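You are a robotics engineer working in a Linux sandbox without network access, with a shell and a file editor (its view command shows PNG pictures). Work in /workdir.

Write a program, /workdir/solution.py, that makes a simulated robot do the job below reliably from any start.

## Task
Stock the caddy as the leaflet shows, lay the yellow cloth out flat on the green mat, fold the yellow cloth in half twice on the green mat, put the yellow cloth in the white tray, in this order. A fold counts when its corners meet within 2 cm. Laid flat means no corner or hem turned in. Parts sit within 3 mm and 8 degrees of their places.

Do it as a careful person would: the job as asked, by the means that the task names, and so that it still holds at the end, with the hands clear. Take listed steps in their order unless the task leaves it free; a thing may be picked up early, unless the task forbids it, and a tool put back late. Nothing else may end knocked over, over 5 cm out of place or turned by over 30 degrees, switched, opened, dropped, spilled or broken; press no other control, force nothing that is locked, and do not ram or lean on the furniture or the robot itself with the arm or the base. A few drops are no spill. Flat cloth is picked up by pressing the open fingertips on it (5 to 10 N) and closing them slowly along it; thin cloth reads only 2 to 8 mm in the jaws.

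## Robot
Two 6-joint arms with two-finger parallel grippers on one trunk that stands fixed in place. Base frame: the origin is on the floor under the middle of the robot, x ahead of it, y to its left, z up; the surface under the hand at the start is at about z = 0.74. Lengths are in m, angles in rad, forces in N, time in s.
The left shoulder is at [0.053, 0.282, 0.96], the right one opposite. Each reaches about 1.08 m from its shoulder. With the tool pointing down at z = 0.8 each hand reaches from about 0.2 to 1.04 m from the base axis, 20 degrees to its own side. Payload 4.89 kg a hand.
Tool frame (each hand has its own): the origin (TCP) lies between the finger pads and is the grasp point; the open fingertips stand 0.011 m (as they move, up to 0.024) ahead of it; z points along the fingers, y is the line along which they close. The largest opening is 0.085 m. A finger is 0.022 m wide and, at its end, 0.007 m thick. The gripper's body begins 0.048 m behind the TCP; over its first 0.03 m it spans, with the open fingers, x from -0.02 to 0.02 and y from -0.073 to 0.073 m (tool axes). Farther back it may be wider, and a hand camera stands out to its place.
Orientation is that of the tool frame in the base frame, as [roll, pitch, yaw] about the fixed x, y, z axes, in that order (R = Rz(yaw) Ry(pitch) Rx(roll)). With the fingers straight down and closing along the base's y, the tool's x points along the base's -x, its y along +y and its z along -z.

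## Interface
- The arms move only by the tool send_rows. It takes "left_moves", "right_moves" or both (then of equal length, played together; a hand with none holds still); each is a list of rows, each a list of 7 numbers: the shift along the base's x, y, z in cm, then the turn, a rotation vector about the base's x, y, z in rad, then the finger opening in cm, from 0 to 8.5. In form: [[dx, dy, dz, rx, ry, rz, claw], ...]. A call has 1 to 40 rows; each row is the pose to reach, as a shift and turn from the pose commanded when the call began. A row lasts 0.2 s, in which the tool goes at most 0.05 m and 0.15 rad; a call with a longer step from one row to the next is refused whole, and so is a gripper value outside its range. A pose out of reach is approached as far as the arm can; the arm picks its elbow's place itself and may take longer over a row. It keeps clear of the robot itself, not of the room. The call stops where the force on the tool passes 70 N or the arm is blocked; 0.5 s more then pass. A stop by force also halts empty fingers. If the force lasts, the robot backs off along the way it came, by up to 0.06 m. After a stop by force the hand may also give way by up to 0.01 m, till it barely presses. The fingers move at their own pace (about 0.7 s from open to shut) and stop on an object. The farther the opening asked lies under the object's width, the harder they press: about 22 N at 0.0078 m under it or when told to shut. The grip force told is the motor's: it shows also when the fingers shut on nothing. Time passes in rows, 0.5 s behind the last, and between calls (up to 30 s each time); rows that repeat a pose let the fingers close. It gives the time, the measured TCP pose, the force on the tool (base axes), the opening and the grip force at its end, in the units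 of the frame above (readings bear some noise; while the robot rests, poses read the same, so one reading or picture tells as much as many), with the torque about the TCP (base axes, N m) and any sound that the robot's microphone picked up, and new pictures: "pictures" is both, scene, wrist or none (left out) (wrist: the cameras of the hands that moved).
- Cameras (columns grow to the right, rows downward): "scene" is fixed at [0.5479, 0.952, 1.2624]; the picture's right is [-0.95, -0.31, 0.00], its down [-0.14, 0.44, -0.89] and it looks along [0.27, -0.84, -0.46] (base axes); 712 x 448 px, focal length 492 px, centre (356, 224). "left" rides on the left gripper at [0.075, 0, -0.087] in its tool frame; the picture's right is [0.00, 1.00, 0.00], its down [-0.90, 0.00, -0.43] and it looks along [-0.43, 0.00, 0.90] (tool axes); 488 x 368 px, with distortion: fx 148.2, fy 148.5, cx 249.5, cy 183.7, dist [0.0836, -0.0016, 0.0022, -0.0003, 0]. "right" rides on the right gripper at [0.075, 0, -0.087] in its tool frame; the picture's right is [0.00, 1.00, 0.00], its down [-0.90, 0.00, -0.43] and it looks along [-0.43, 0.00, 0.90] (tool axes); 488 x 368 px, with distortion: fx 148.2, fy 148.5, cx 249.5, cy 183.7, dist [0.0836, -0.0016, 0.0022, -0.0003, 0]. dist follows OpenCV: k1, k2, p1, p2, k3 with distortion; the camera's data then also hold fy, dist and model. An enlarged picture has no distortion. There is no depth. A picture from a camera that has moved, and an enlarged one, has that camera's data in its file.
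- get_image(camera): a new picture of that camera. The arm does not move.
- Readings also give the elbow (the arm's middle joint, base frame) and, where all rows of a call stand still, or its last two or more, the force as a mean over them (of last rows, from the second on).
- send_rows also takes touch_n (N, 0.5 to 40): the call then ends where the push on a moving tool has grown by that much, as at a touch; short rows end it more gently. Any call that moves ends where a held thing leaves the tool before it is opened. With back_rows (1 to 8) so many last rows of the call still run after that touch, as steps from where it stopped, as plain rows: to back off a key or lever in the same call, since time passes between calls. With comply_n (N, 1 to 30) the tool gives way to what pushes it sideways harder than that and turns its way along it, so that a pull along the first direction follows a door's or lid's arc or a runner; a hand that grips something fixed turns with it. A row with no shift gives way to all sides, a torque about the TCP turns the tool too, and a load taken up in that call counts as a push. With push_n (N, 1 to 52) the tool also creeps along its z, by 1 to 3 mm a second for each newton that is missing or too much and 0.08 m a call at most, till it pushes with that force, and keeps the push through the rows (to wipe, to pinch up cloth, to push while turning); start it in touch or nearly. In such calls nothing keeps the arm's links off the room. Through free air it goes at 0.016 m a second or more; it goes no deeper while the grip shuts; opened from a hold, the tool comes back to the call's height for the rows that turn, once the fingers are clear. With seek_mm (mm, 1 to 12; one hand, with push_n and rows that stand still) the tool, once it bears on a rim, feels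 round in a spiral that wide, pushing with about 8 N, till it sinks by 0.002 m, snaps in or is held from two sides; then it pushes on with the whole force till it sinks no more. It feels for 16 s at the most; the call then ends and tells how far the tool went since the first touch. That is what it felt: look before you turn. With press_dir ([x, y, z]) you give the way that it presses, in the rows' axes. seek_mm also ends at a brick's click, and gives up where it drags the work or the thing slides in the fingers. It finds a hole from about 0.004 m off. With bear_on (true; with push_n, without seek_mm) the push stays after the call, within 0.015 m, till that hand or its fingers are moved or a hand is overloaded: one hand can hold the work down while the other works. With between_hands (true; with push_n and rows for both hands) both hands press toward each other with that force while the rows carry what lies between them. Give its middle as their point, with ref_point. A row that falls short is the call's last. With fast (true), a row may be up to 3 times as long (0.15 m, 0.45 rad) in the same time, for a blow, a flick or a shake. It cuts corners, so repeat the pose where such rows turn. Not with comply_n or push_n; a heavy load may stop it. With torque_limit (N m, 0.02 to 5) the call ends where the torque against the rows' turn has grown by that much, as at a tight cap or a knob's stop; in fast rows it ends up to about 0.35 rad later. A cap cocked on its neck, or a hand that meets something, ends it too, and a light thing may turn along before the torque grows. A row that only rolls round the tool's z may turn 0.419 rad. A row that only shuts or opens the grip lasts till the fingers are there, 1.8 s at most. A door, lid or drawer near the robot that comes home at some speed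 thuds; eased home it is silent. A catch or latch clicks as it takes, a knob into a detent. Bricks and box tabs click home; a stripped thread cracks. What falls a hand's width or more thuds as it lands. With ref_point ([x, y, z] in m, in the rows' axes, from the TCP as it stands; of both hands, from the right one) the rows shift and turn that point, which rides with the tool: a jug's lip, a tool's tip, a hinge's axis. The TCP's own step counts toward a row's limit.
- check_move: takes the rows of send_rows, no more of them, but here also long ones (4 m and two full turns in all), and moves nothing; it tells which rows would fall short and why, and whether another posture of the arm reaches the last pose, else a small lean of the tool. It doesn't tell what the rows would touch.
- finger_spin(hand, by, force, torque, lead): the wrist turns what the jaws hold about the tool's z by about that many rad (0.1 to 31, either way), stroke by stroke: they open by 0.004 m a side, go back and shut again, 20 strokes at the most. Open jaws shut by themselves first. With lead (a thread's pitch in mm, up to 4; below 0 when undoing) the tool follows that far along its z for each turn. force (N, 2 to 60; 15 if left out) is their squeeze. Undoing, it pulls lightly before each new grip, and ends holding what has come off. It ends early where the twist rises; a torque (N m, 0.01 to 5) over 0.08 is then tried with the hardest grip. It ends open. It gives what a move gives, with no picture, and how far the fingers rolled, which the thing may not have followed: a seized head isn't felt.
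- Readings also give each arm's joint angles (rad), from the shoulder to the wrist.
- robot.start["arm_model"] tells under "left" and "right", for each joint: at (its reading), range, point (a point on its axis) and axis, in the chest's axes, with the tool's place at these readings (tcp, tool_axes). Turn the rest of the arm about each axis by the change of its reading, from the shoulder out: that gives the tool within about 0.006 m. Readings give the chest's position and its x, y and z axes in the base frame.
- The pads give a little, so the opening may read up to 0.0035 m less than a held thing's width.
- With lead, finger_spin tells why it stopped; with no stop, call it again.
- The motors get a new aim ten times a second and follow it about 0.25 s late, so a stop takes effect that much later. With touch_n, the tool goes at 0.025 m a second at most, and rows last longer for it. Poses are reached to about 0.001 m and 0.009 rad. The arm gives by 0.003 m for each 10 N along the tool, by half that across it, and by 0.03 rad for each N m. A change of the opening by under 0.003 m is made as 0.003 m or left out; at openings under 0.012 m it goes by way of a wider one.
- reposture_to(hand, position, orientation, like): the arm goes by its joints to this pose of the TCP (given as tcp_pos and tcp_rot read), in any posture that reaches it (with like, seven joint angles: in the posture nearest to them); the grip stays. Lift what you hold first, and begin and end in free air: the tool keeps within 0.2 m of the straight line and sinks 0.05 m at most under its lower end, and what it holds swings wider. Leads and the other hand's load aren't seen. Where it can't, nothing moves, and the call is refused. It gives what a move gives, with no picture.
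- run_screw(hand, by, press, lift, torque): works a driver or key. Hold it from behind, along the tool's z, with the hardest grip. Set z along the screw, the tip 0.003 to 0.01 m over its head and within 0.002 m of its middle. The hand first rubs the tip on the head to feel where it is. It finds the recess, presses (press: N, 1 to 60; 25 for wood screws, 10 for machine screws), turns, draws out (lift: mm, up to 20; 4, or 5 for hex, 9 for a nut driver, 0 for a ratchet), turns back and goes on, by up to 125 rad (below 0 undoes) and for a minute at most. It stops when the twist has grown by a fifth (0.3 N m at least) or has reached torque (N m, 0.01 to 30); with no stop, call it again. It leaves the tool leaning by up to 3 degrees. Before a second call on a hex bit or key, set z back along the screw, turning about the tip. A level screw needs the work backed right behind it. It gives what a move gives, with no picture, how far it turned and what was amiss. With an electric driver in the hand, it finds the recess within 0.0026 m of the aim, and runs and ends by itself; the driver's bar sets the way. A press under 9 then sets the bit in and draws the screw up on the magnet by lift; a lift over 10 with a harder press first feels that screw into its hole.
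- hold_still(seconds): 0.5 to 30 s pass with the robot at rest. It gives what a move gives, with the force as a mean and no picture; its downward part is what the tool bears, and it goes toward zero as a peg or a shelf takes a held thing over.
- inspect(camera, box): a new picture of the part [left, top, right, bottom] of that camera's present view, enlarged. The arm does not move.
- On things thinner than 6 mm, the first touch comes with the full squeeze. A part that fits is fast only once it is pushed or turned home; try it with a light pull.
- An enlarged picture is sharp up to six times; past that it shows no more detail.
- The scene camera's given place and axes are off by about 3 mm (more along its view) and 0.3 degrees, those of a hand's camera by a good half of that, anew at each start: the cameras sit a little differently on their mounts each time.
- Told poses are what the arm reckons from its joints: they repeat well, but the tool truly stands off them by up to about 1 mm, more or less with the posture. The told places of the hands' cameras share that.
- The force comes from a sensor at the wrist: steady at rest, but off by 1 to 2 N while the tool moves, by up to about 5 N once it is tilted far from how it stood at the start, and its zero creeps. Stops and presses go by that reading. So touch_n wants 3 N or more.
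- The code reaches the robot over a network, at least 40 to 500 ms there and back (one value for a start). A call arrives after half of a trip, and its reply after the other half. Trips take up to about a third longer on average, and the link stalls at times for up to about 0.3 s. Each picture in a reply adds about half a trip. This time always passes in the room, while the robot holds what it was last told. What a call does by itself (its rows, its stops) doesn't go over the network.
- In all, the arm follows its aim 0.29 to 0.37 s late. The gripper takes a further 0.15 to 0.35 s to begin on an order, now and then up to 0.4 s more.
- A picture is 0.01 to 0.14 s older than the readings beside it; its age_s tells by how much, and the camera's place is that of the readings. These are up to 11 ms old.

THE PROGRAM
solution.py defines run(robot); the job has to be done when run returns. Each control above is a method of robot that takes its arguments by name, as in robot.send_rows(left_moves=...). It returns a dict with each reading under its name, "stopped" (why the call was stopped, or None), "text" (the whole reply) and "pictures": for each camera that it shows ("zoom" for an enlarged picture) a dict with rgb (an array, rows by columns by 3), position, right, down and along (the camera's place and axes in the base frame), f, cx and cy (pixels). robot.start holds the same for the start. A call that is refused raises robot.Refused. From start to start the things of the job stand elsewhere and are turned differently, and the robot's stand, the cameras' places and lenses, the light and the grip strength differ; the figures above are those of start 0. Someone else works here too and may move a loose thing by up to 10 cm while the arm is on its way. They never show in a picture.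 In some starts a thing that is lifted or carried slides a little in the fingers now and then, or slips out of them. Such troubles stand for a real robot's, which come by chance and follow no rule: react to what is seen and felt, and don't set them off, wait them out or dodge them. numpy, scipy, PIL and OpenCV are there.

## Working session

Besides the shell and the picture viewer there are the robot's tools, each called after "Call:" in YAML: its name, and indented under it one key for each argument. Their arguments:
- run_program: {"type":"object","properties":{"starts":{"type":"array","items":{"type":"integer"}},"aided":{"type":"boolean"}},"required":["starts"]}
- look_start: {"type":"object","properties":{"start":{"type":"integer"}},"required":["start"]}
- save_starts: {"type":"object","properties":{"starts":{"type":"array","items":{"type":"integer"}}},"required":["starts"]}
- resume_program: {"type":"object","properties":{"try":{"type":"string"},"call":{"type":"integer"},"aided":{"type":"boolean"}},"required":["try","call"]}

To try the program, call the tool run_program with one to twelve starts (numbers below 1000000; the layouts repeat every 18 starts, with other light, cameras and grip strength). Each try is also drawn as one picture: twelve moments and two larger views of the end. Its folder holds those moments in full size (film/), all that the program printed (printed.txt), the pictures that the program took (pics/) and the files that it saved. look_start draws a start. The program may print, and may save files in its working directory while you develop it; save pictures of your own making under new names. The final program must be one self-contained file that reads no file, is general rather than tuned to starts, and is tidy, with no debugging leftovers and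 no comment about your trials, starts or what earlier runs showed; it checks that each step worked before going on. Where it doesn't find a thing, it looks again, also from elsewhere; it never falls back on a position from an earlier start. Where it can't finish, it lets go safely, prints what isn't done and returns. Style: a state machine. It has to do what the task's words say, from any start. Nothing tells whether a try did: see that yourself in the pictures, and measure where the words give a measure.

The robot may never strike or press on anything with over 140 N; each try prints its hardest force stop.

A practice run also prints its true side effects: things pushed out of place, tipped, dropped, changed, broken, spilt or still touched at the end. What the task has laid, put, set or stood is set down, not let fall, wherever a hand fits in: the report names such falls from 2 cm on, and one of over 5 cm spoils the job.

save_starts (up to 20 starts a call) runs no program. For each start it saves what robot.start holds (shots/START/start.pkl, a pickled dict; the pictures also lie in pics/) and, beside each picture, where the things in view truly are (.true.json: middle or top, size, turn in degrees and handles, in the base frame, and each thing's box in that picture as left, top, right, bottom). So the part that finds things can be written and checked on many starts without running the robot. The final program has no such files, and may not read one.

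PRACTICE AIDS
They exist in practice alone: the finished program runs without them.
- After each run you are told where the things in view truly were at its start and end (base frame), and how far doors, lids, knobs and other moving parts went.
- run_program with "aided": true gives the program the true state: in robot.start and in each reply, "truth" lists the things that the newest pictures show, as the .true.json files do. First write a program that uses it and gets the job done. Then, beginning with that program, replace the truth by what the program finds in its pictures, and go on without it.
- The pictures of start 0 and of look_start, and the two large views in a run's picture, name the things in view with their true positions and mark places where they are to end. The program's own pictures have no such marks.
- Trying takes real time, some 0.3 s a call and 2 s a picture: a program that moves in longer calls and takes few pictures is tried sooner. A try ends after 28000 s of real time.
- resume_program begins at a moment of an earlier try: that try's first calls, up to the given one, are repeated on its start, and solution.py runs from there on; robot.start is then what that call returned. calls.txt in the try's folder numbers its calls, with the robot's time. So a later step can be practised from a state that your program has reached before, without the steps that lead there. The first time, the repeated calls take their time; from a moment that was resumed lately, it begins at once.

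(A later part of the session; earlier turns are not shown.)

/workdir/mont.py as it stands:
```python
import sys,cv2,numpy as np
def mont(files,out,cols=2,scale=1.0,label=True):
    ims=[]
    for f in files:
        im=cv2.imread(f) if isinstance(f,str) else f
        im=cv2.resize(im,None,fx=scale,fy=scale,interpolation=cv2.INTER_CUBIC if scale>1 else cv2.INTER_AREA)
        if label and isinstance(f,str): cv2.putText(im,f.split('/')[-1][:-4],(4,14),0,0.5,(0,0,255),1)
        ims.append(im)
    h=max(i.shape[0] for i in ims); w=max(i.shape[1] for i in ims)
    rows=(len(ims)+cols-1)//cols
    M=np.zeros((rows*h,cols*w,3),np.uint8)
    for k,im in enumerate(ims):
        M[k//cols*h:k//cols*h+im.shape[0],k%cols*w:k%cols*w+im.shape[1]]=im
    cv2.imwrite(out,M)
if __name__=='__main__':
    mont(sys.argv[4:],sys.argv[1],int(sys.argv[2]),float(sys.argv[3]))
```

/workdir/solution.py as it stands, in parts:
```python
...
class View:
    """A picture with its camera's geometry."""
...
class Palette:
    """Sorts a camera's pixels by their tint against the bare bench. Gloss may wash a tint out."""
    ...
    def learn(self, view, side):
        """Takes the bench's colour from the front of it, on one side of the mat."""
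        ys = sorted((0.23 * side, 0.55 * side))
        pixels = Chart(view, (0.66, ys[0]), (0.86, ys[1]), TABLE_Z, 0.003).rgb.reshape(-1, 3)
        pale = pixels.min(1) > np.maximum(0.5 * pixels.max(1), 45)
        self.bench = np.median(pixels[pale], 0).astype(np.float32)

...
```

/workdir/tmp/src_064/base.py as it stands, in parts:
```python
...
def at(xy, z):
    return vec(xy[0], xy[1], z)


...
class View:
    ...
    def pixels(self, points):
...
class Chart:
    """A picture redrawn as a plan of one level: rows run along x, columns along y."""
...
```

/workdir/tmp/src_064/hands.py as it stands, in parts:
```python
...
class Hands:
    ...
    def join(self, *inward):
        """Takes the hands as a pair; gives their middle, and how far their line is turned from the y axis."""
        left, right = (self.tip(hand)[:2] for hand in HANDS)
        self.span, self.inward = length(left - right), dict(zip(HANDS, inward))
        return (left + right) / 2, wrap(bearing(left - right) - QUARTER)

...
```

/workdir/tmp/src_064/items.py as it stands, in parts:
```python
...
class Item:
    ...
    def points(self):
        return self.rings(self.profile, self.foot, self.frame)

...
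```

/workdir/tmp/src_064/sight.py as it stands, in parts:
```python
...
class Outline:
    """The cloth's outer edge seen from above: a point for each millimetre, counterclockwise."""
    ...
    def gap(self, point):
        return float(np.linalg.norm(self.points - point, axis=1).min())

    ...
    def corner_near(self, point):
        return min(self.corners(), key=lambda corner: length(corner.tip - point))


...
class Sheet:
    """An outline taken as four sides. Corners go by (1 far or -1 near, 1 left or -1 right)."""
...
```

View /workdir/tmp/m.png

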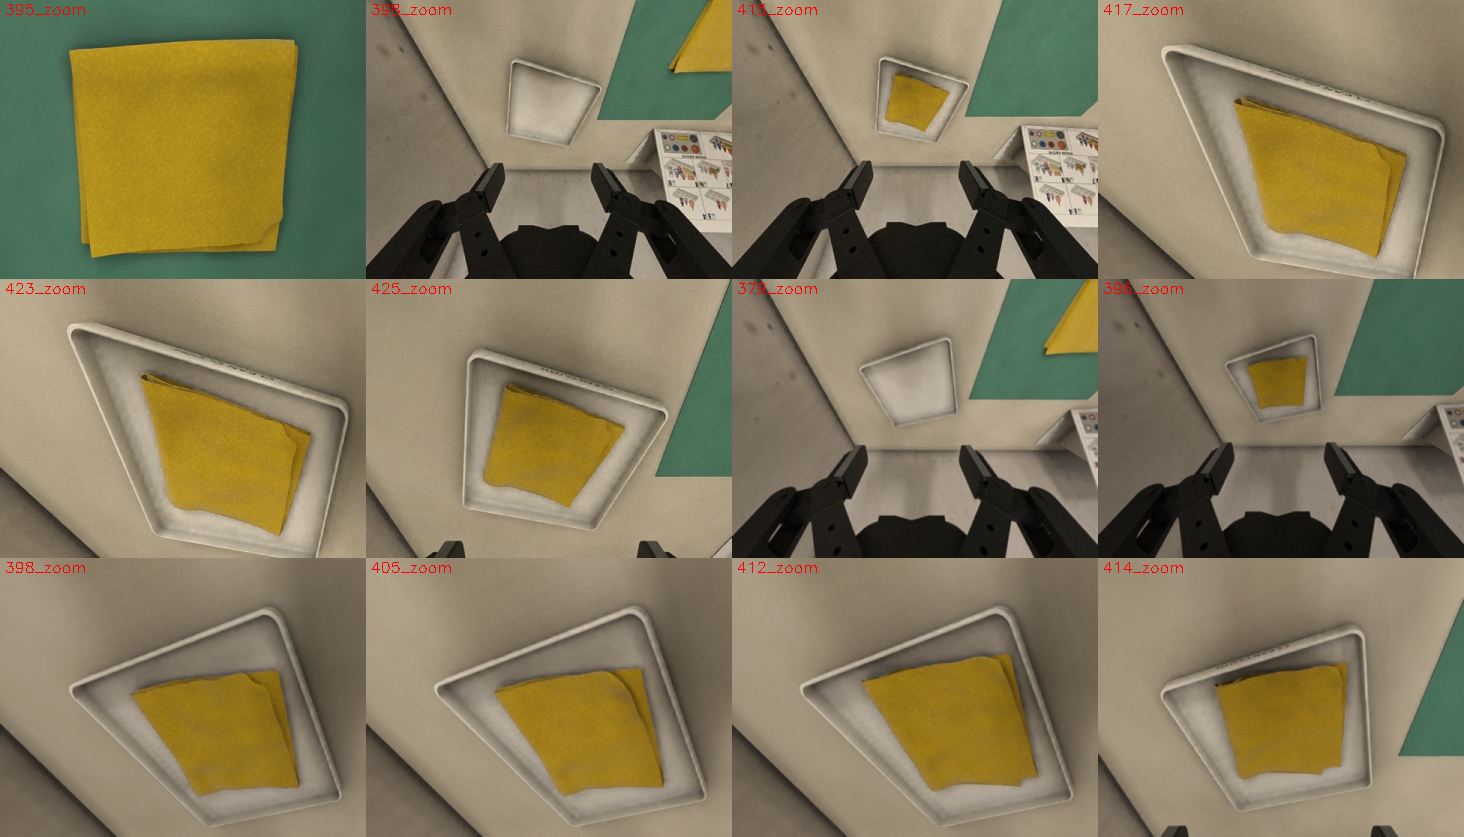

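```bash
cd /workdir && python3 - <<'E'
import glob,mont,re
def zs(s): return sorted(glob.glob(f'runs/064_start{s}/pics/*_zoom.png'),key=lambda f:int(f.split('/')[-1].split('_')[0]))
def z(s,*n): return [f'runs/064_start{s}/pics/{k:03d}_zoom.png' for k in n]
a=zs(119); b=zs(114)
print([f[-12:-9] for f in a[-14:]],[f[-12:-9] for f in b[-14:]])
mont.mont([a[-10],a[-8],a[-6],b[-11],b[-9],b[-7]]+z(123,361,383,388,748,769,773,1200,1222,1226)+z(118,365,387,407,429,437),'tmp/m.png',5,0.75)
E
```

```text
['316', '319', '322', '350', '353', '373', '375', '393', '395', '398', '415', '417', '423', '425'] ['301', '304', '331', '333', '354', '356', '374', '376', '379', '396', '398', '405', '412', '414']
```

View /workdir/tmp/m.png

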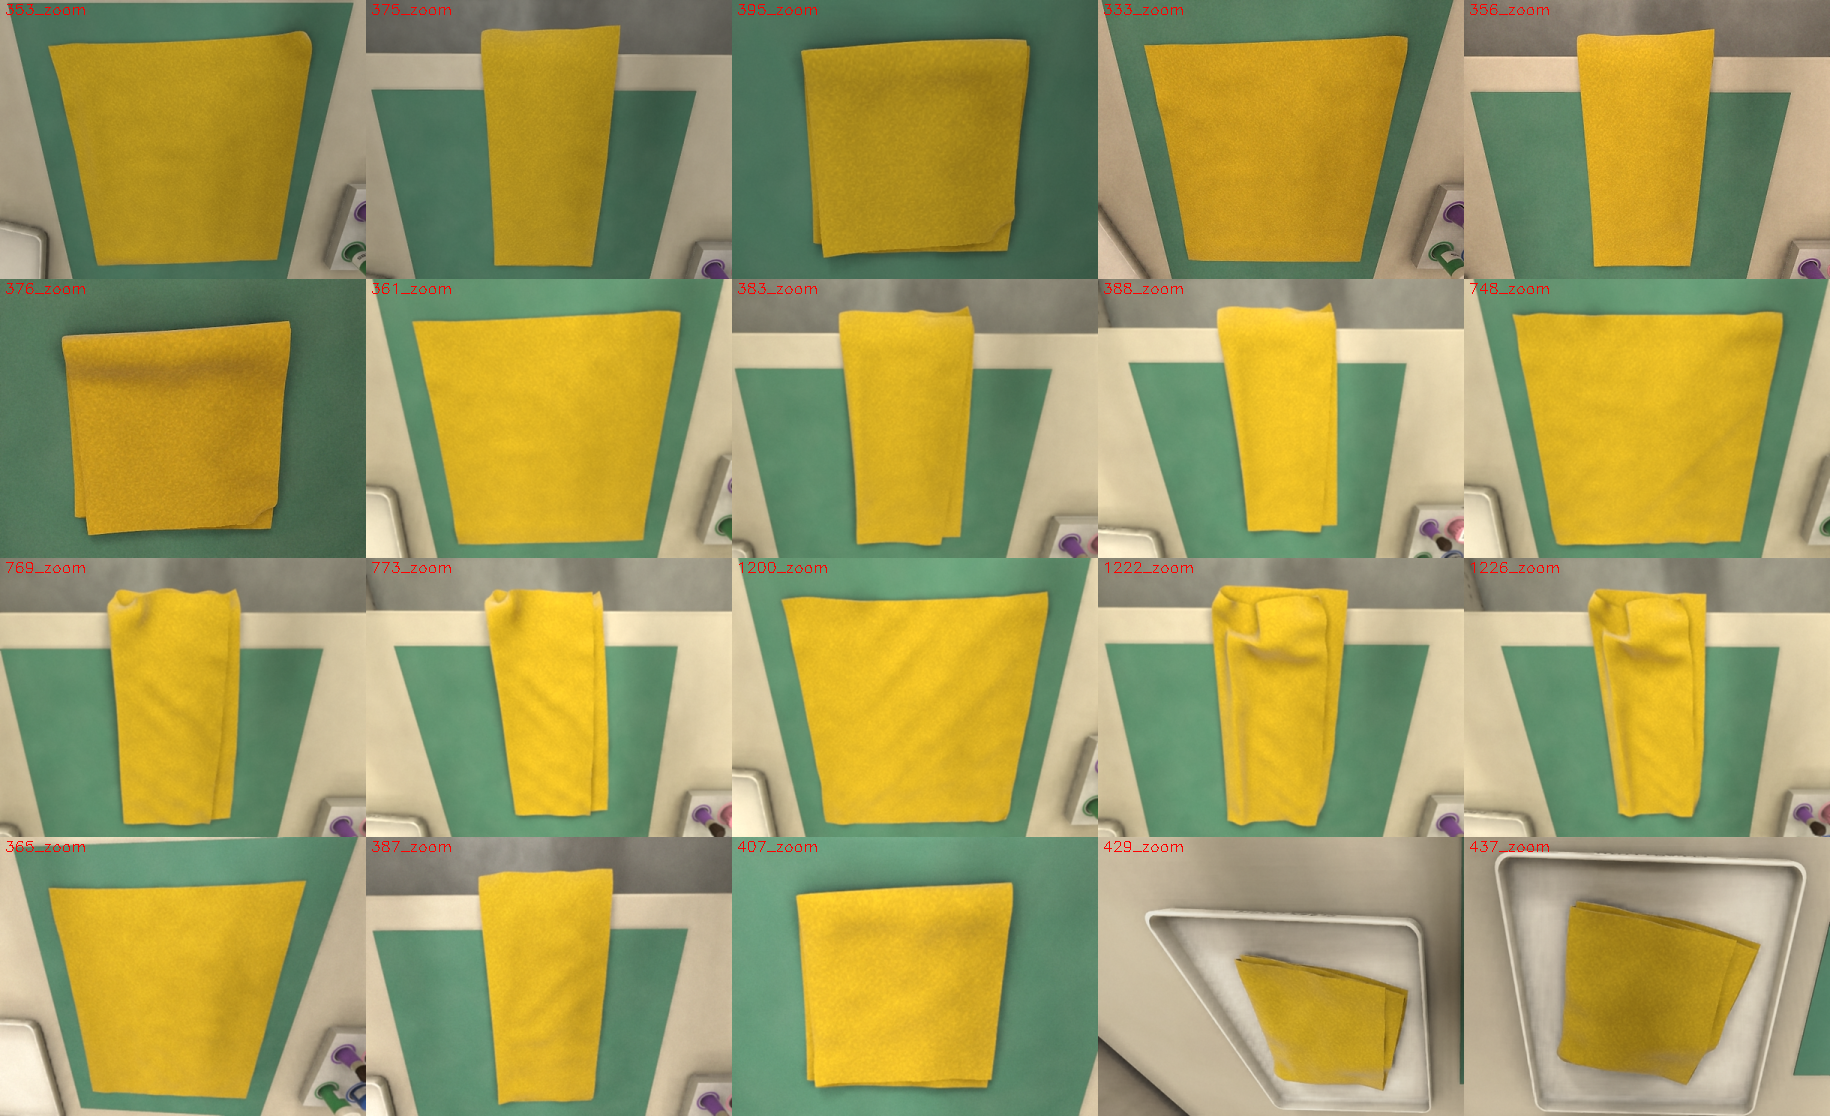

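```bash
cd /workdir; sed -n '/^class View/,/^class Rig/p;/def learn_colours/,/def shares/p;/^class Hands/,/def ease/p;/def take_overhang/,/def pick_up/p' solution.py; cat runs/064_start119/pics/353_zoom.json; ls runs/064_start119/pics | head -8
```

```text
class View:
    """A picture with its camera's geometry."""

    def __init__(self, picture):
        self.rgb = picture.get("rgb")
        self.position = vec(*picture["position"])
        self.axes = np.array([picture["right"], picture["down"], picture["along"]], float)
        self.focal = vec(picture["f"], picture.get("fy", picture["f"]))
        self.centre = vec(picture["cx"], picture["cy"])
        self.dist = picture.get("dist")

    def pixels(self, points):
        local = (np.asarray(points, float) - self.position) @ self.axes.T
        xy = local[..., :2] / np.maximum(local[..., 2:], 1e-3)
        if self.dist is not None:
            k1, k2, p1, p2 = self.dist[:4]
            xy = np.clip(xy, -3, 3)
            x, y = xy[..., 0], xy[..., 1]
            r2 = x * x + y * y
            gain = 1 + k1 * r2 + k2 * r2 * r2
            xy = np.stack([x * gain + 2 * p1 * x * y + p2 * (r2 + 2 * x * x),
                           y * gain + p1 * (r2 + 2 * y * y) + 2 * p2 * x * y], -1)
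        return xy * self.focal + self.centre - 0.5

    def rays(self, pixels):
        xy = (np.asarray(pixels, float) + 0.5 - self.centre) / self.focal
        if self.dist is not None:
            xy = cv2.undistortPoints(xy.reshape(-1, 1, 2), np.eye(3), vec(*self.dist)).reshape(xy.shape)
        return np.concatenate([xy, np.ones_like(xy[..., :1])], -1) @ self.axes

    def on_level(self, pixels, z):
        rays = self.rays(pixels)
        return self.position + rays * ((z - self.position[2]) / np.minimum(rays[..., 2:], -1e-3))

    def sample(self, points, layer=None):
        """The picture, or a layer drawn from it, at a grid of points; zero where they lie outside it."""
        uv = self.pixels(points).astype(np.float32)
        return cv2.remap(self.rgb if layer is None else layer, uv[..., 0], uv[..., 1], cv2.INTER_LINEAR)

    def shifted(self, error):
        """This view from a camera that is off by a shift and a turn, both in its own axes."""
        view = copy.copy(self)
        view.position, view.axes = self.position + error[:3] @ self.axes, turn(error[3:]).T @ self.axes
        return view


class Chart:
    """A picture redrawn as a plan of one level: rows run along x, columns along y."""

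    def __init__(self, view, low, high, z, cell=0.001):
        self.low, self.cell = vec(*low), cell
        self.points = plan_grid(low, high, z, cell)
        self.rgb = view.sample(self.points)

    def outline(self, mask):
        """The outer edge of the largest patch of `mask`, as points of the base frame."""
        contours, _ = cv2.findContours(mask.astype(np.uint8), cv2.RETR_EXTERNAL, cv2.CHAIN_APPROX_NONE)
        if not contours:
            return None
        return self.low + max(contours, key=cv2.contourArea)[:, 0, ::-1] * self.cell


# ---------------------------------------------------------------- the robot

class Rig:
    def learn_colours(self):
        self.move(**{h: [(vec(0.68, SIDES[h] * 0.32, 1.02), tool(), OPEN)] for h in HANDS}, hold=1, pictures="wrist")
        for hand, side in SIDES.items():
            self.palette[hand].learn(View(self.last["pictures"][hand]), side)

    def camera(self, hand):
        """The hand's camera as it stands, without a picture."""
        pos, rot = self.pos(hand), self.rot(hand)
        lens, axes = self.lens[hand], self.mount[hand] @ rot.T
        return View(dict(position=pos + rot @ CAMERA_IN_TOOL, right=axes[0], down=axes[1], along=axes[2],
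                         f=lens.focal[0], fy=lens.focal[1], cx=lens.centre[0], cy=lens.centre[1], dist=lens.dist))

    def zoom(self, hand, points):
        """An enlarged picture that holds the given points, with its pixels sorted by colour."""
        size = vec(*self.lens[hand].rgb.shape[1::-1])
        uv = np.clip(self.camera(hand).pixels(points).reshape(-1, 2), 0, size)
        half = size / 2 * np.clip((np.ptp(uv, axis=0) / size).max(), 1 / 6, 1)
        middle = np.clip((uv.min(0) + uv.max(0)) / 2, half, size - half)
        reply = self.robot.inspect(camera=hand, box=[int(round(v)) for v in (*(middle - half), *(middle + half))])
        view = View(reply["pictures"]["zoom"]).shifted(self.error[hand])
        view.clear = np.ones(view.rgb.shape[:2], np.float32)
        for side in (1, -1):
            finger = finger_hull(self.width(hand)) * (1.15, side, 1)
            outline = view.pixels(self.pos(hand) + finger[finger[:, 2] > -0.06] @ self.rot(hand).T)
            cv2.fillConvexPoly(view.clear, cv2.convexHull(np.int32(outline)), 0)
        view.clear = cv2.erode(view.clear, np.ones((7, 7)))
        view.shares = {name: share * view.clear for name, share in self.palette[hand].shares(view.rgb).items()}
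        return view


# ---------------------------------------------------------------- colours

class Palette:
    """Sorts a camera's pixels by their tint against the bare bench. Gloss may wash a tint out."""

    # log red/green, log blue/green, log brightness; palest part of the tint; spread of the hue, of the brightness
    TINTS = {
        "bench": (0.0, 0.01, -0.2, 1, 0.06, 0.35), "floor": (-0.08, 0.12, -0.7, 0.3, 0.07, 0.3),
        "white": (-0.05, 0.1, 0.27, 0.8, 0.05, 0.1), "black": (-0.01, 0.03, -1.8, 1, 0.13, 0.45),
        "mat": (-0.47, -0.06, -0.45, 0.6, 0.045, 0.35), "green": (-0.62, -0.36, -0.75, 0.38, 0.055, 0.45),
        "orange": (0.65, -0.6, -0.6, 0.5, 0.09, 0.5), "red": (0.92, -0.05, -0.85, 0.5, 0.07, 0.5),
        "blue": (-0.52, 0.66, -0.75, 0.45, 0.09, 0.5), "yellow": (0.07, -0.82, -0.4, 0.4, 0.07, 0.5),
        "pink": (0.38, 0.18, -0.45, 0.6, 0.06, 0.4), "purple": (0.35, 0.68, -0.8, 0.4, 0.06, 0.45),
    }

    def __init__(self):
        self.bench = None

    def learn(self, view, side):
        """Takes the bench's colour from the front of it, on one side of the mat."""
        ys = sorted((0.23 * side, 0.55 * side))
        pixels = Chart(view, (0.66, ys[0]), (0.86, ys[1]), TABLE_Z, 0.003).rgb.reshape(-1, 3)
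        pale = pixels.min(1) > np.maximum(0.5 * pixels.max(1), 45)
        self.bench = np.median(pixels[pale], 0).astype(np.float32)

    def tint(self, rgb):
        shade = np.log((rgb.astype(np.float32) + 8) / (self.bench + 8))
        return np.stack([shade[..., 0] - shade[..., 1], shade[..., 2] - shade[..., 1], shade.mean(-1)], -1)

    def shares(self, rgb):
class Hands:
    """The moves by which the hands handle cloth. Places are those of the fingertips."""

    LAYER = 0.0008          # jaws that read more than this hold cloth
    DOUBLED = 0.00225       # and more than this, two layers of it
    YAW_LIMIT = 2.1

    def __init__(self, rig):
        self.rig = rig
        self.yaw = {hand: 0.0 for hand in HANDS}
        self.inward = {hand: 0.0 for hand in HANDS}     # how far the fingers of a pair swing toward each other
        self.span = 0.0
        self.wall = -math.inf       # the least y that a forearm may go to

    def tip(self, hand):
        return self.rig.pos(hand) + TIP * self.rig.rot(hand)[:, 2]

    def holds(self, hand):
        return self.rig.grip[hand] == 0 and self.rig.width(hand) > self.LAYER

    def least_lean(self, hand, tip, rot):
        """How far the hand has to lean outward from `rot` to reach `tip`, and the orientation it then has."""
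        for angle in np.arange(0, 1.0, 0.02):
            tilted = leaned(rot, (tip - self.rig.shoulder[hand])[:2], angle)
            if self.rig.reaches(hand, tip - TIP * tilted[:, 2], tilted):
                return angle, tilted
        return math.inf, rot

    def pose(self, hand, tip, rot, opening=None):
        rot, rig = self.least_lean(hand, tip, rot)[1], self.rig
        for _ in range(25):
            if rig.shoulder[hand][1] + rig.wrist(hand, tip - TIP * rot[:, 2], rot)[0][1] < self.wall:
                rot = leaned(rot, (0, -1), 0.02)
        return tip - TIP * rot[:, 2], rot, opening

    def move(self, **orders):
        """Rig.move, which fails where a hand is stopped, falls short or loses its cloth."""
        holders = [hand for hand in HANDS if self.holds(hand)]
        stop = self.rig.move(**orders)
        if stop:
            raise Failure(stop)
        for hand in HANDS:
            if hand in holders and self.rig.grip[hand] == 0 and not self.holds(hand):
                raise Failure(f"the cloth slipped from the {hand} hand")
            goal = orders[hand][-1][0] if hand in orders else None
            if goal is not None and length(goal - self.rig.pos(hand)) > 0.012:
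                raise Failure(f"the {hand} hand fell short")

    def go(self, **orders):
        """Takes left= and right= lists of (place, orientation[, opening])."""
        for hand in HANDS:
            if hand in orders:
                orders[hand] = [self.pose(hand, *mark) for mark in orders[hand]]
        self.move(**orders)

    def swivel(self, hand, place, yaw, opening=None):
        """Marks that take an upright hand to a place and a yaw, turning by way of the front."""
        start, before = self.tip(hand), self.yaw[hand]
        self.yaw[hand] = yaw = float(np.clip(yaw, -self.YAW_LIMIT, self.YAW_LIMIT))
        return [((start + place) / 2, tool((before + yaw) / 2), opening), (place, tool(yaw))]

    def park(self, hand):
        self.yaw[hand] = 0.0
        return resting_place(hand), tool(), OPEN

    def look(self, hand, place, pitch, low, high):
        self.yaw[hand] = 0.0
        self.go(**{hand: [(place, tool(0, pitch), OPEN)]}, hold=1)
        view = self.rig.zoom(hand, box_points(low, high, MAT_Z))
        return view

    def outline(self, hand, place, pitch, low, high, level=MAT_Z + 0.001):
        chart = Chart(self.look(hand, place, pitch, low, high), low, high, level)
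        return Outline(chart, self.rig.palette[hand])

    def scrape(self, hands, openings, force):
        """Presses the fingertips down and closes them along what they bear on, from one opening to the next."""
        for stage, opening in enumerate(openings):
            rows = [(None, None, opening)] * (2 if stage else 5)
            self.rig.insist(**{hand: rows for hand in hands}, grip_step=0.009, push_n=force, press_dir=DOWN)

    def pinch(self, **spots):
        """Presses open fingertips on the cloth at each (place, yaw) and closes them, which raises a ridge."""
        opening, ways = 0.044, {}
        for hand, (point, yaw) in spots.items():
            ways[hand] = [(at(point, MAT_Z + height), tool(yaw), opening) for height in (0.08, 0.03, 0.009)]
            self.yaw[hand] = yaw
        self.go(**ways)
        self.scrape(spots, opening * vec(1, 0.6, 0.3, 0), 8)
        self.go(**{hand: [(self.tip(hand) + 0.025 * UP, self.rig.rot(hand))] for hand in spots}, step=0.013)
        if any(self.rig.width(hand) < 0.0018 for hand in spots):
            raise Failure("the pinch raised no ridge")

    def drag(self, hand, spot, shift):
        """Presses the fingertips on the cloth and draws it along."""
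        self.go(**{hand: [(at(spot, MAT_Z + height), tool(0, 0.5), 0.016) for height in (0.09, 0.04, 0.014)]}, hold=1)
        self.scrape([hand], [0.016], 5)
        goal = self.rig.pos(hand) + at(shift, 0)
        self.rig.move(**{hand: [(goal, None, None)]}, step=0.006, hold=1, push_n=5, press_dir=DOWN)
        self.go(**{hand: [(self.tip(hand) + 0.08 * UP, self.rig.rot(hand))]})

    def ease(self, hand, rim, inset):
    def take_overhang(self, edge, splay=0.0, comb=0.0, **spots):
        """Grips the cloth by its faces where it overhangs the bench's edge, at each (y, yaw).

        The jaws draw back by `comb` as they close, which straightens a curled tip.
        """
        def orientation(hand, lean):
            return turn(-SIDES[hand] * splay * UP) @ leaned(tool(self.yaw[hand]), (1, 0), lean)

        def pose(hand, lean, gap, z, opening):
            rot = orientation(hand, lean)
            lower_tip = vec(edge - 0.005 - gap - 0.011 * splay, spots[hand][0], z)
            return lower_tip + rot @ vec(0, np.sign(rot[2, 1]) * opening / 2, -fingertip(opening)), rot, opening

        def lower_finger(*marks, **options):
            self.move(**{hand: [pose(hand, lean, *mark) for mark in marks] for hand in spots}, **options)

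        self.yaw.update({hand: yaw for hand, (_, yaw) in spots.items()})
        lean = next((lean for lean in (1.45, 1.35, 1.25) if len(spots) == 1 and all(
            self.rig.reaches(hand, *pose(hand, lean, 0.05, 0.69, 0.065)[:2]) for hand in spots)), 1.1)
        self.go(**{hand: [(vec(edge - 0.06, y + SIDES[hand] * 0.2 * splay, 0.82), orientation(hand, 0.7), 0.065)]
                   for hand, (y, _) in spots.items()})
        lower_finger((0.05, 0.75, 0.065), (0.045, 0.693, 0.065), (0, 0.693, 0.065))
        lower_finger((0, 0.717, 0.06), (0.45 * comb, 0.732, 0.055), step=0.01, hold=1)
        lower_finger((0.7 * comb, 0.738, 0.03), (0.9 * comb, TABLE_Z, 0.012), hold=1)
        lower_finger((comb, 0.741, 0.0), hold=2)
        lower_finger((0, 0.77, 0.0))
        if not all(self.holds(hand) for hand in spots):
            raise Failure("missed the overhanging cloth")

    def join(self, *inward):
        """Takes the hands as a pair; gives their middle, and how far their line is turned from the y axis."""
        left, right = (self.tip(hand)[:2] for hand in HANDS)
        self.span, self.inward = length(left - right), dict(zip(HANDS, inward))
        return (left + right) / 2, wrap(bearing(left - right) - QUARTER)

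    def pair(self, *marks, turned=0.0, **options):
        """Carries the pair through marks of (middle, height over the mat, lean)."""
        spin = turn(turned * UP)
        self.go(**{hand: [(at(middle, MAT_Z + height) + spin @ vec(0, side * self.span / 2, 0),
                           spin @ leaned(leaned(tool(self.yaw[hand]), (0, -side), self.inward[hand]), (1, 0), lean))
                          for middle, height, lean in marks] for hand, side in SIDES.items()}, **options)

    def stretch(self, mark, limit):
        """Parts the pair until the cloth between them pulls; tells whether it did within `limit`."""
        def tension():
            self.pair(mark, hold=2)
            return (self.rig.force("right") - self.rig.force("left")) @ unit(self.tip("left") - self.tip("right")) / 2

        slack = tension()
        while self.span < limit:
            self.span += 0.007
            if tension() - slack > 1.5:
                return True
        return False

    def release(self, *hands, opening=0.02):
        """Opens the fingers and draws them back and up."""
        self.move(**{hand: [(None, None, opening)] for hand in hands}, hold=1)
        back = {hand: self.tip(hand) - self.rig.rot(hand)[:, 2] * (0.04, 0.04, 0.018) for hand in hands}
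        self.go(**{hand: [(back[hand] + lift * UP, self.rig.rot(hand)) for lift in (0, 0.08)] for hand in hands})


class ClothWork:
    """The states in which the cloth is spread, folded and put away. Each one returns the next.

    A pinch from above creases a corner for good, so corners are taken only where they overhang the bench's edge.
    """

    TRAIL = heading(-0.35)      # the way in which the cloth is first drawn over the edge

    def __init__(self, rig):
        self.rig, self.hands = rig, Hands(rig)
        self.mat = self.edge = self.tray = self.sheet = self.creased = None
        self.trail_yaw, self.pinches, self.pulled, self.done = 0.0, 0, False, 0
        self.slant = {}     # for each hand, the angle between its fingers and the hem that trailed its corner

    def missing(self):
        return ["laying the cloth out flat", "folding it twice", "putting it in the tray"][self.done:]

    def begin(self):
        """Finds the mat, the bench's edge and the tray."""
        hands = self.hands
        hands.go(right=[hands.park("right")])
        for x, y in ((0.78, 0.0), (0.84, -0.08), (0.74, 0.1)):
            view = hands.look("left", vec(x, y, 1.07), 0.1, (x - 0.22, y - 0.27), (x + 0.3, y + 0.27))
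            found = find_mat(view, self.rig.palette["left"])
            if found:
                break
        else:
            raise Failure("the mat doesn't show")
        self.mat, self.edge = found
        hands.wall = self.mat[1] - 0.55
        hands.go(left=[hands.park("left")])
        self.find_tray()
        return self.pick_up

    def find_tray(self):
        guess = self.tray.middle if self.tray else self.mat + (0.17, -0.33)
        for offset in ((0, 0), (0.05, -0.08), (-0.08, 0.08)):
            low, high = guess + offset - 0.25, guess + offset + 0.25
            view = self.hands.look("right", at(guess + offset - (0.09, 0), 1.0), 0.35, low, high)
            tray = Tray(view, self.rig.palette["right"], low, high)
            if tray.score > 0.4:
                self.tray = tray
                return tray
        raise Failure("the tray doesn't show")

    def find_cloth(self):
        """The cloth's outline from close above, wherever it lies beside the caddy."""
        low, high = (self.edge - 0.08, self.mat[1] - 0.7), self.mat + (0.35, 0.22)
        for y in (-0.22, -0.42, 0.0):
            try:
                place = vec(self.edge + 0.15, self.mat[1] + y, 1.1)
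                points = self.hands.outline("right", place, 0.15, low, high).points
                near, far = points.min(0) - 0.04, points.max(0) + 0.04
                return self.hands.outline("right", at((near + far) / 2 - (0.04, 0), 1.0), 0.2, near, far)
            except Failure as why:
                trouble = why
        raise trouble

    def hem_spots(self, outline):
        """Spots on a hem a little way from a corner, as (flaw, place, yaw, bearing of the farthest corner)."""
        for corner in outline.corners():
            for way in (1, -1):
                for distance in (74, 59):
                    point, along, _ = outline.line(corner.index, way, distance - 24, distance + 25)
                    inward, yaw = way * across(along), wrap(bearing(along) - QUARTER, math.pi)
                    point = point + (0.013 + 0.004 * (self.pinches % 3)) * inward
                    fingers = point + np.outer((-0.036, 0.036), along)
                    if (fingers[:, 0].min() > self.edge + 0.006 and self.tray.outside(fingers).min() > 0.02
                            and point[1] > self.hands.wall + 0.105
                            and self.hands.least_lean("right", at(point, MAT_Z + 0.08), tool(yaw))[0] == 0):
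                        rough = outline.line(corner.index, way, 5, distance + 20)[2]
                        away = 0 if self.creased is None else length(corner.tip - self.creased)
                        yield (corner.flaw + rough / 0.001 - distance / 30 - away / 0.02, point, yaw,
                               bearing(0.75 * along + inward))

    def pick_up(self):
{"position": [0.7035, -0.0214, 1.143], "right": [0.0012, 1.0, -0.0009], "down": [0.8557, -0.0006, 0.5174], "along": [0.5174, -0.0014, -0.8557], "f": 378.0, "cx": 238.0, "cy": 343.4, "age_s": 0.096}000_left.json
000_left.png
000_right.json
000_right.png
000_scene.json
000_scene.png
001_left.json
001_left.png
```

```bash
cd /workdir; cat > tmp/off.py <<'E'
import sys,glob,json,cv2,numpy as np,importlib.util
def load(path='solution.py'):
    sp=importlib.util.spec_from_file_location('S',path); S=importlib.util.module_from_spec(sp); sp.loader.exec_module(S); return S
def view(S,f):
    d=json.load(open(f[:-4]+'.json')); d['rgb']=cv2.imread(f)[...,::-1].copy(); return S.View(d)
def pal(S,run):
    p={}
    for h,s in (('left',1),('right',-1)):
        p[h]=S.Palette(); p[h].learn(view(S,f'{run}/pics/001_{h}.png'),s)
    return p
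def zs(run): return sorted(glob.glob(f'{run}/pics/*_zoom.png'),key=lambda f:int(f.split('/')[-1].split('_')[0]))
def num(f): return int(f.split('/')[-1].split('_')[0])
E
python3 - <<'E'
import sys; sys.path.insert(0,'/workdir/tmp')
from off import *
S=load()
run='runs/064_start119'
for f in zs(run)[-32:]:
    d=json.load(open(f[:-4]+'.json')); print(num(f),d['position'],d['along'],d['f'])
E
```

```text
218 [0.3964, 0.1446, 0.9467] [0.716, -0.0029, -0.6981] 253.8
221 [0.396, 0.1427, 0.9483] [0.7137, 0.0024, -0.7005] 254.8
224 [0.3964, 0.1419, 0.948] [0.7139, 0.0024, -0.7003] 254.8
250 [0.3968, -0.1322, 0.9498] [0.7122, -0.0015, -0.702] 256.0
254 [0.3965, -0.1293, 0.9488] [0.7122, -0.0015, -0.702] 254.8
257 [0.3962, -0.1043, 0.9483] [0.718, 0.0009, -0.6961] 253.8
260 [0.3967, -0.0696, 0.9492] [0.7124, -0.0016, -0.7018] 254.8
263 [0.3971, -0.0473, 0.95] [0.7122, -0.0012, -0.7019] 255.7
266 [0.3961, -0.0283, 0.9478] [0.7181, 0.0011, -0.6959] 252.8
269 [0.3962, -0.0104, 0.9497] [0.7125, -0.0014, -0.7017] 255.7
272 [0.3968, 0.0064, 0.9497] [0.7125, -0.0014, -0.7017] 255.7
276 [0.3967, 0.0178, 0.9498] [0.7123, -0.0016, -0.7019] 255.7
279 [0.3967, 0.0198, 0.9496] [0.7123, -0.0013, -0.7019] 256.0
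301 [0.3961, 0.0197, 0.9477] [0.7161, -0.0037, -0.698] 254.9
304 [0.3962, -0.0186, 0.9468] [0.7163, -0.0037, -0.6978] 253.8
307 [0.3968, -0.0379, 0.9482] [0.7104, 0.0001, -0.7038] 255.8
310 [0.3967, -0.0519, 0.9482] [0.7138, 0.0019, -0.7004] 254.8
313 [0.396, -0.0661, 0.9466] [0.716, -0.0034, -0.6981] 253.8
316 [0.3957, -0.0782, 0.9476] [0.716, -0.0036, -0.6981] 255.8
319 [0.397, -0.0698, 0.9477] [0.7111, 0.0026, -0.7031] 254.9
322 [0.3968, -0.082, 0.9485] [0.7108, 0.0024, -0.7034] 256.0
350 [0.704, -0.0223, 1.1419] [0.5171, -0.0014, -0.8559] 249.5
353 [0.7035, -0.0214, 1.143] [0.5174, -0.0014, -0.8557] 378.0
373 [0.5988, -0.0205, 1.1425] [0.5154, -0.0066, -0.8569] 318.0
375 [0.5994, -0.0222, 1.1422] [0.5224, 0.0007, -0.8528] 416.2
393 [0.6784, -0.0217, 1.1418] [0.5219, 0.0007, -0.8531] 264.1
395 [0.6796, -0.0217, 1.1427] [0.5149, -0.0021, -0.8572] 730.5
398 [0.7764, -0.3601, 1.0793] [0.7137, -0.0033, -0.7004] 170.9
415 [0.7773, -0.3616, 1.0785] [0.7197, -0.0033, -0.6943] 168.5
417 [0.837, -0.2182, 1.0087] [0.712, -0.0001, -0.7022] 323.8
423 [0.8372, -0.2191, 1.0102] [0.7109, -0.0007, -0.7033] 323.8
425 [0.7762, -0.361, 1.0281] [0.715, 0.0002, -0.6991] 333.9
```

```bash
cd /workdir && cat > tmp/an1.py <<'E'
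import sys; sys.path.insert(0,'/workdir/tmp'); sys.path.insert(0,'/workdir')
from off import *
import mont
S=load()
ims=[]
for run in sorted(glob.glob('runs/053_start*'))+sorted(glob.glob('runs/064_start*')):
    try: P=pal(S,run)
    except Exception as e: print(run,e); continue
    Z=zs(run); D=[json.load(open(f[:-4]+'.json')) for f in Z]
    for k in range(2,len(Z)-1):
        if abs(D[k]['position'][2]-1.142)<0.004 and D[k-1]['position'][2]<0.96 and D[k-1]['position'][0]<0.47:
            mx=round((D[k]['position'][0]+0.116-0.82)/0.05)*0.05+0.82; my=D[k]['position'][1]; edge=mx-0.2255
            v=view(S,Z[k-1]); y=v.position[1]
            try:
                o=S.Outline(S.Chart(v,(edge-0.13,y-0.18),(edge+0.1,y+0.18),S.MAT_Z+0.001),P['left'])
                tip=o.points[o.points[:,0].argmin()]; c=o.corner_near(tip)
                v2=view(S,Z[k+1]); o2=S.Outline(S.Chart(v2,(mx-0.19,my-0.19),(mx+0.19,my+0.19),S.MAT_Z+0.001),P['left']); sh=S.Sheet(o2)
            except Exception as e: print(run,num(Z[k]),e); continue
            print(run[-3:],num(Z[k]),'over %.0f %.0f blunt %.1f ang %.2f'%((edge-tip[0])*1e3,(edge-c.tip[0])*1e3,c.blunt*1e3,c.angle),'| gaps',' '.join('%.1f/%.2f'%(sh.gap[q]*1e3,sh.angle[q]) for q in sh.ROUND),'len',np.round(sh.lengths*1e3))
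            def crop(v,p,r):
                uv=v.pixels(S.at(p,S.MAT_Z)).astype(int); im=cv2.copyMakeBorder(v.rgb[...,::-1],r,r,r,r,0)
                return cv2.resize(im[max(uv[1],0):max(uv[1],0)+2*r,max(uv[0],0):max(uv[0],0)+2*r],(150,150),interpolation=cv2.INTER_CUBIC)
            im=np.hstack([crop(v,tip+(0.02,0),55),crop(v2,sh.corner[-1,1]+(0.01,-0.01),35)]).copy()
            cv2.putText(im,f'{run[-3:]} {num(Z[k])}',(4,14),0,0.5,(0,0,255),1); ims.append(im)
mont.mont(ims,'tmp/m.png',6,1.0)
E
python3 tmp/an1.py
```

```text
112 352 over 46 50 blunt 3.7 ang 1.52 | gaps 1.1/1.54 3.5/1.61 3.2/1.62 1.9/1.48 len [293. 295. 295. 292.]
116 343 over 45 49 blunt 4.0 ang 1.33 | gaps 0.6/1.61 1.1/1.51 3.8/1.61 1.6/1.49 len [291. 294. 295. 290.]
117 333 over 50 53 blunt 2.7 ang 1.39 | gaps 1.6/1.57 0.8/1.46 1.2/1.54 0.7/1.51 len [297. 298. 297. 295.]
119 350 over 42 47 blunt 5.1 ang 1.73 | gaps 2.0/1.50 2.1/1.62 6.0/1.62 0.9/1.49 len [298. 295. 296. 297.]
120 367 over 28 28 blunt 1.1 ang 1.46 | gaps 1.3/1.40 1.8/1.57 3.3/1.65 0.4/1.56 len [295. 297. 295. 296.]
121 353 over 46 48 blunt 2.4 ang 1.46 | gaps 8.1/1.56 1.1/1.56 3.7/1.69 0.9/1.56 len [290. 291. 292. 293.]
122 356 over 46 51 blunt 5.3 ang 1.61 | gaps 3.9/1.77 2.6/1.60 6.7/1.64 1.4/1.43 len [281. 296. 298. 292.]
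123 359 over 42 46 blunt 3.7 ang 1.60 | gaps 2.5/1.67 1.6/1.55 4.1/1.69 1.8/1.54 len [296. 300. 297. 297.]
123 746 over 42 44 blunt 2.1 ang 1.43 | gaps 5.2/1.63 2.0/1.59 2.5/1.59 1.3/1.74 len [296. 295. 295. 303.]
123 1198 over 40 42 blunt 2.3 ang 1.50 | gaps 3.7/1.72 6.3/1.74 3.1/1.59 0.9/1.60 len [291. 294. 296. 296.]
```

View /workdir/tmp/m.png

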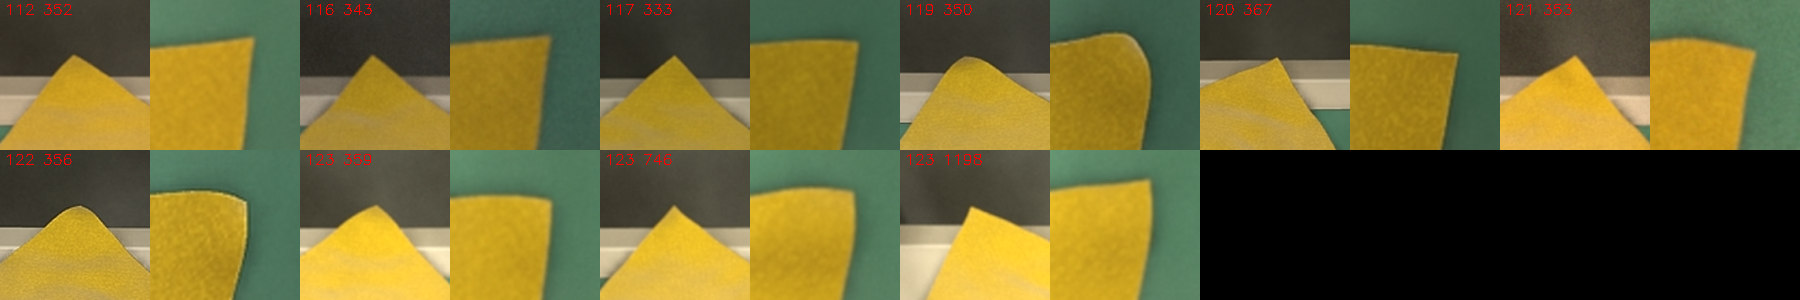

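```bash
cd /workdir && ls runs/053_start100/pics | head -8 | tr '\n' ' '; python3 - <<'E'
s=open('/workdir/tmp/an1.py').read()
s=s.replace("abs(D[k]['position'][2]-1.142)<0.004 and D[k-1]['position'][2]<0.96 and D[k-1]['position'][0]<0.47","abs(D[k]['position'][2]-1.142)<0.012 and D[k]['position'][0]>0.68 and D[k-1]['position'][2]<0.99 and D[k-1]['position'][0]<0.52")
s=s.replace("            print(run[-3:],num(Z[k]),'over","""            def rnd(o,i,n):
                p=o.points; N=len(p); best=9
                for j in range(i-6,i+7):
                    a,b=p[(j+n)%N]-p[j%N],p[(j-n)%N]-p[j%N]; best=min(best,np.arccos(a@b/np.linalg.norm(a)/np.linalg.norm(b)))
                return best
            c2=o2.corner_near(sh.corner[-1,1])
            print('r %.2f %.2f | %.2f %.2f bl %.1f'%(rnd(o,c.index,5),rnd(o,c.index,8),rnd(o2,c2.index,5),rnd(o2,c2.index,8),c2.blunt*1e3),end=' ')
            print(run[-3:],num(Z[k]),'over""")
open('/workdir/tmp/an1.py','w').write(s)
E
python3 tmp/an1.py
```

```text
000_left.json 000_left.png 000_right.json 000_right.png 000_scene.json 000_scene.png 001_left.json 001_left.png r 2.37 2.14 | 1.97 1.74 bl 0.9 112 352 over 46 50 blunt 3.7 ang 1.52 | gaps 1.1/1.54 3.5/1.61 3.2/1.62 1.9/1.48 len [293. 295. 295. 292.]
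r 2.47 2.19 | 2.32 2.16 bl 3.2 114 331 over 45 48 blunt 3.6 ang 1.60 | gaps 2.6/1.68 2.1/1.52 3.3/1.63 1.6/1.52 len [294. 297. 293. 294.]
r 2.79 2.61 | 2.50 2.33 bl 1.2 115 339 over 43 48 blunt 4.2 ang 1.83 | gaps 0.3/1.56 2.8/1.58 11.2/2.13 1.4/1.53 len [294. 298. 297. 294.]
r 1.99 1.83 | 1.89 1.88 bl 1.8 115 600 over 45 48 blunt 3.2 ang 1.36 | gaps 3.5/1.54 11.6/2.15 2.3/1.56 8.8/2.21 len [295. 300. 297. 295.]
r 2.20 1.92 | 2.02 1.85 bl 1.2 116 343 over 45 49 blunt 4.0 ang 1.33 | gaps 0.6/1.61 1.1/1.51 3.8/1.61 1.6/1.49 len [291. 294. 295. 290.]
r 2.04 1.79 | 2.04 1.91 bl 2.4 117 333 over 50 53 blunt 2.7 ang 1.39 | gaps 1.6/1.57 0.8/1.46 1.2/1.54 0.7/1.51 len [297. 298. 297. 295.]
r 2.64 2.54 | 2.07 1.88 bl 1.4 119 350 over 42 47 blunt 5.1 ang 1.73 | gaps 2.0/1.50 2.1/1.62 6.0/1.62 0.9/1.49 len [298. 295. 296. 297.]
r 1.90 1.61 | 2.07 1.88 bl 1.1 120 367 over 28 28 blunt 1.1 ang 1.46 | gaps 1.3/1.40 1.8/1.57 3.3/1.65 0.4/1.56 len [295. 297. 295. 296.]
r 2.10 1.88 | 2.07 1.97 bl 1.6 121 353 over 46 48 blunt 2.4 ang 1.46 | gaps 8.1/1.56 1.1/1.56 3.7/1.69 0.9/1.56 len [290. 291. 292. 293.]
r 2.37 2.46 | 2.56 2.40 bl 4.2 122 356 over 46 51 blunt 5.3 ang 1.61 | gaps 3.9/1.77 2.6/1.60 6.7/1.64 1.4/1.43 len [281. 296. 298. 292.]
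r 2.46 2.24 | 2.27 2.11 bl 2.3 123 359 over 42 46 blunt 3.7 ang 1.60 | gaps 2.5/1.67 1.6/1.55 4.1/1.69 1.8/1.54 len [296. 300. 297. 297.]
r 2.08 1.75 | 2.31 2.22 bl 3.9 123 746 over 42 44 blunt 2.1 ang 1.43 | gaps 5.2/1.63 2.0/1.59 2.5/1.59 1.3/1.74 len [296. 295. 295. 303.]
r 2.15 1.89 | 2.09 2.01 bl 2.5 123 1198 over 40 42 blunt 2.3 ang 1.50 | gaps 3.7/1.72 6.3/1.74 3.1/1.59 0.9/1.60 len [291. 294. 296. 296.]
```

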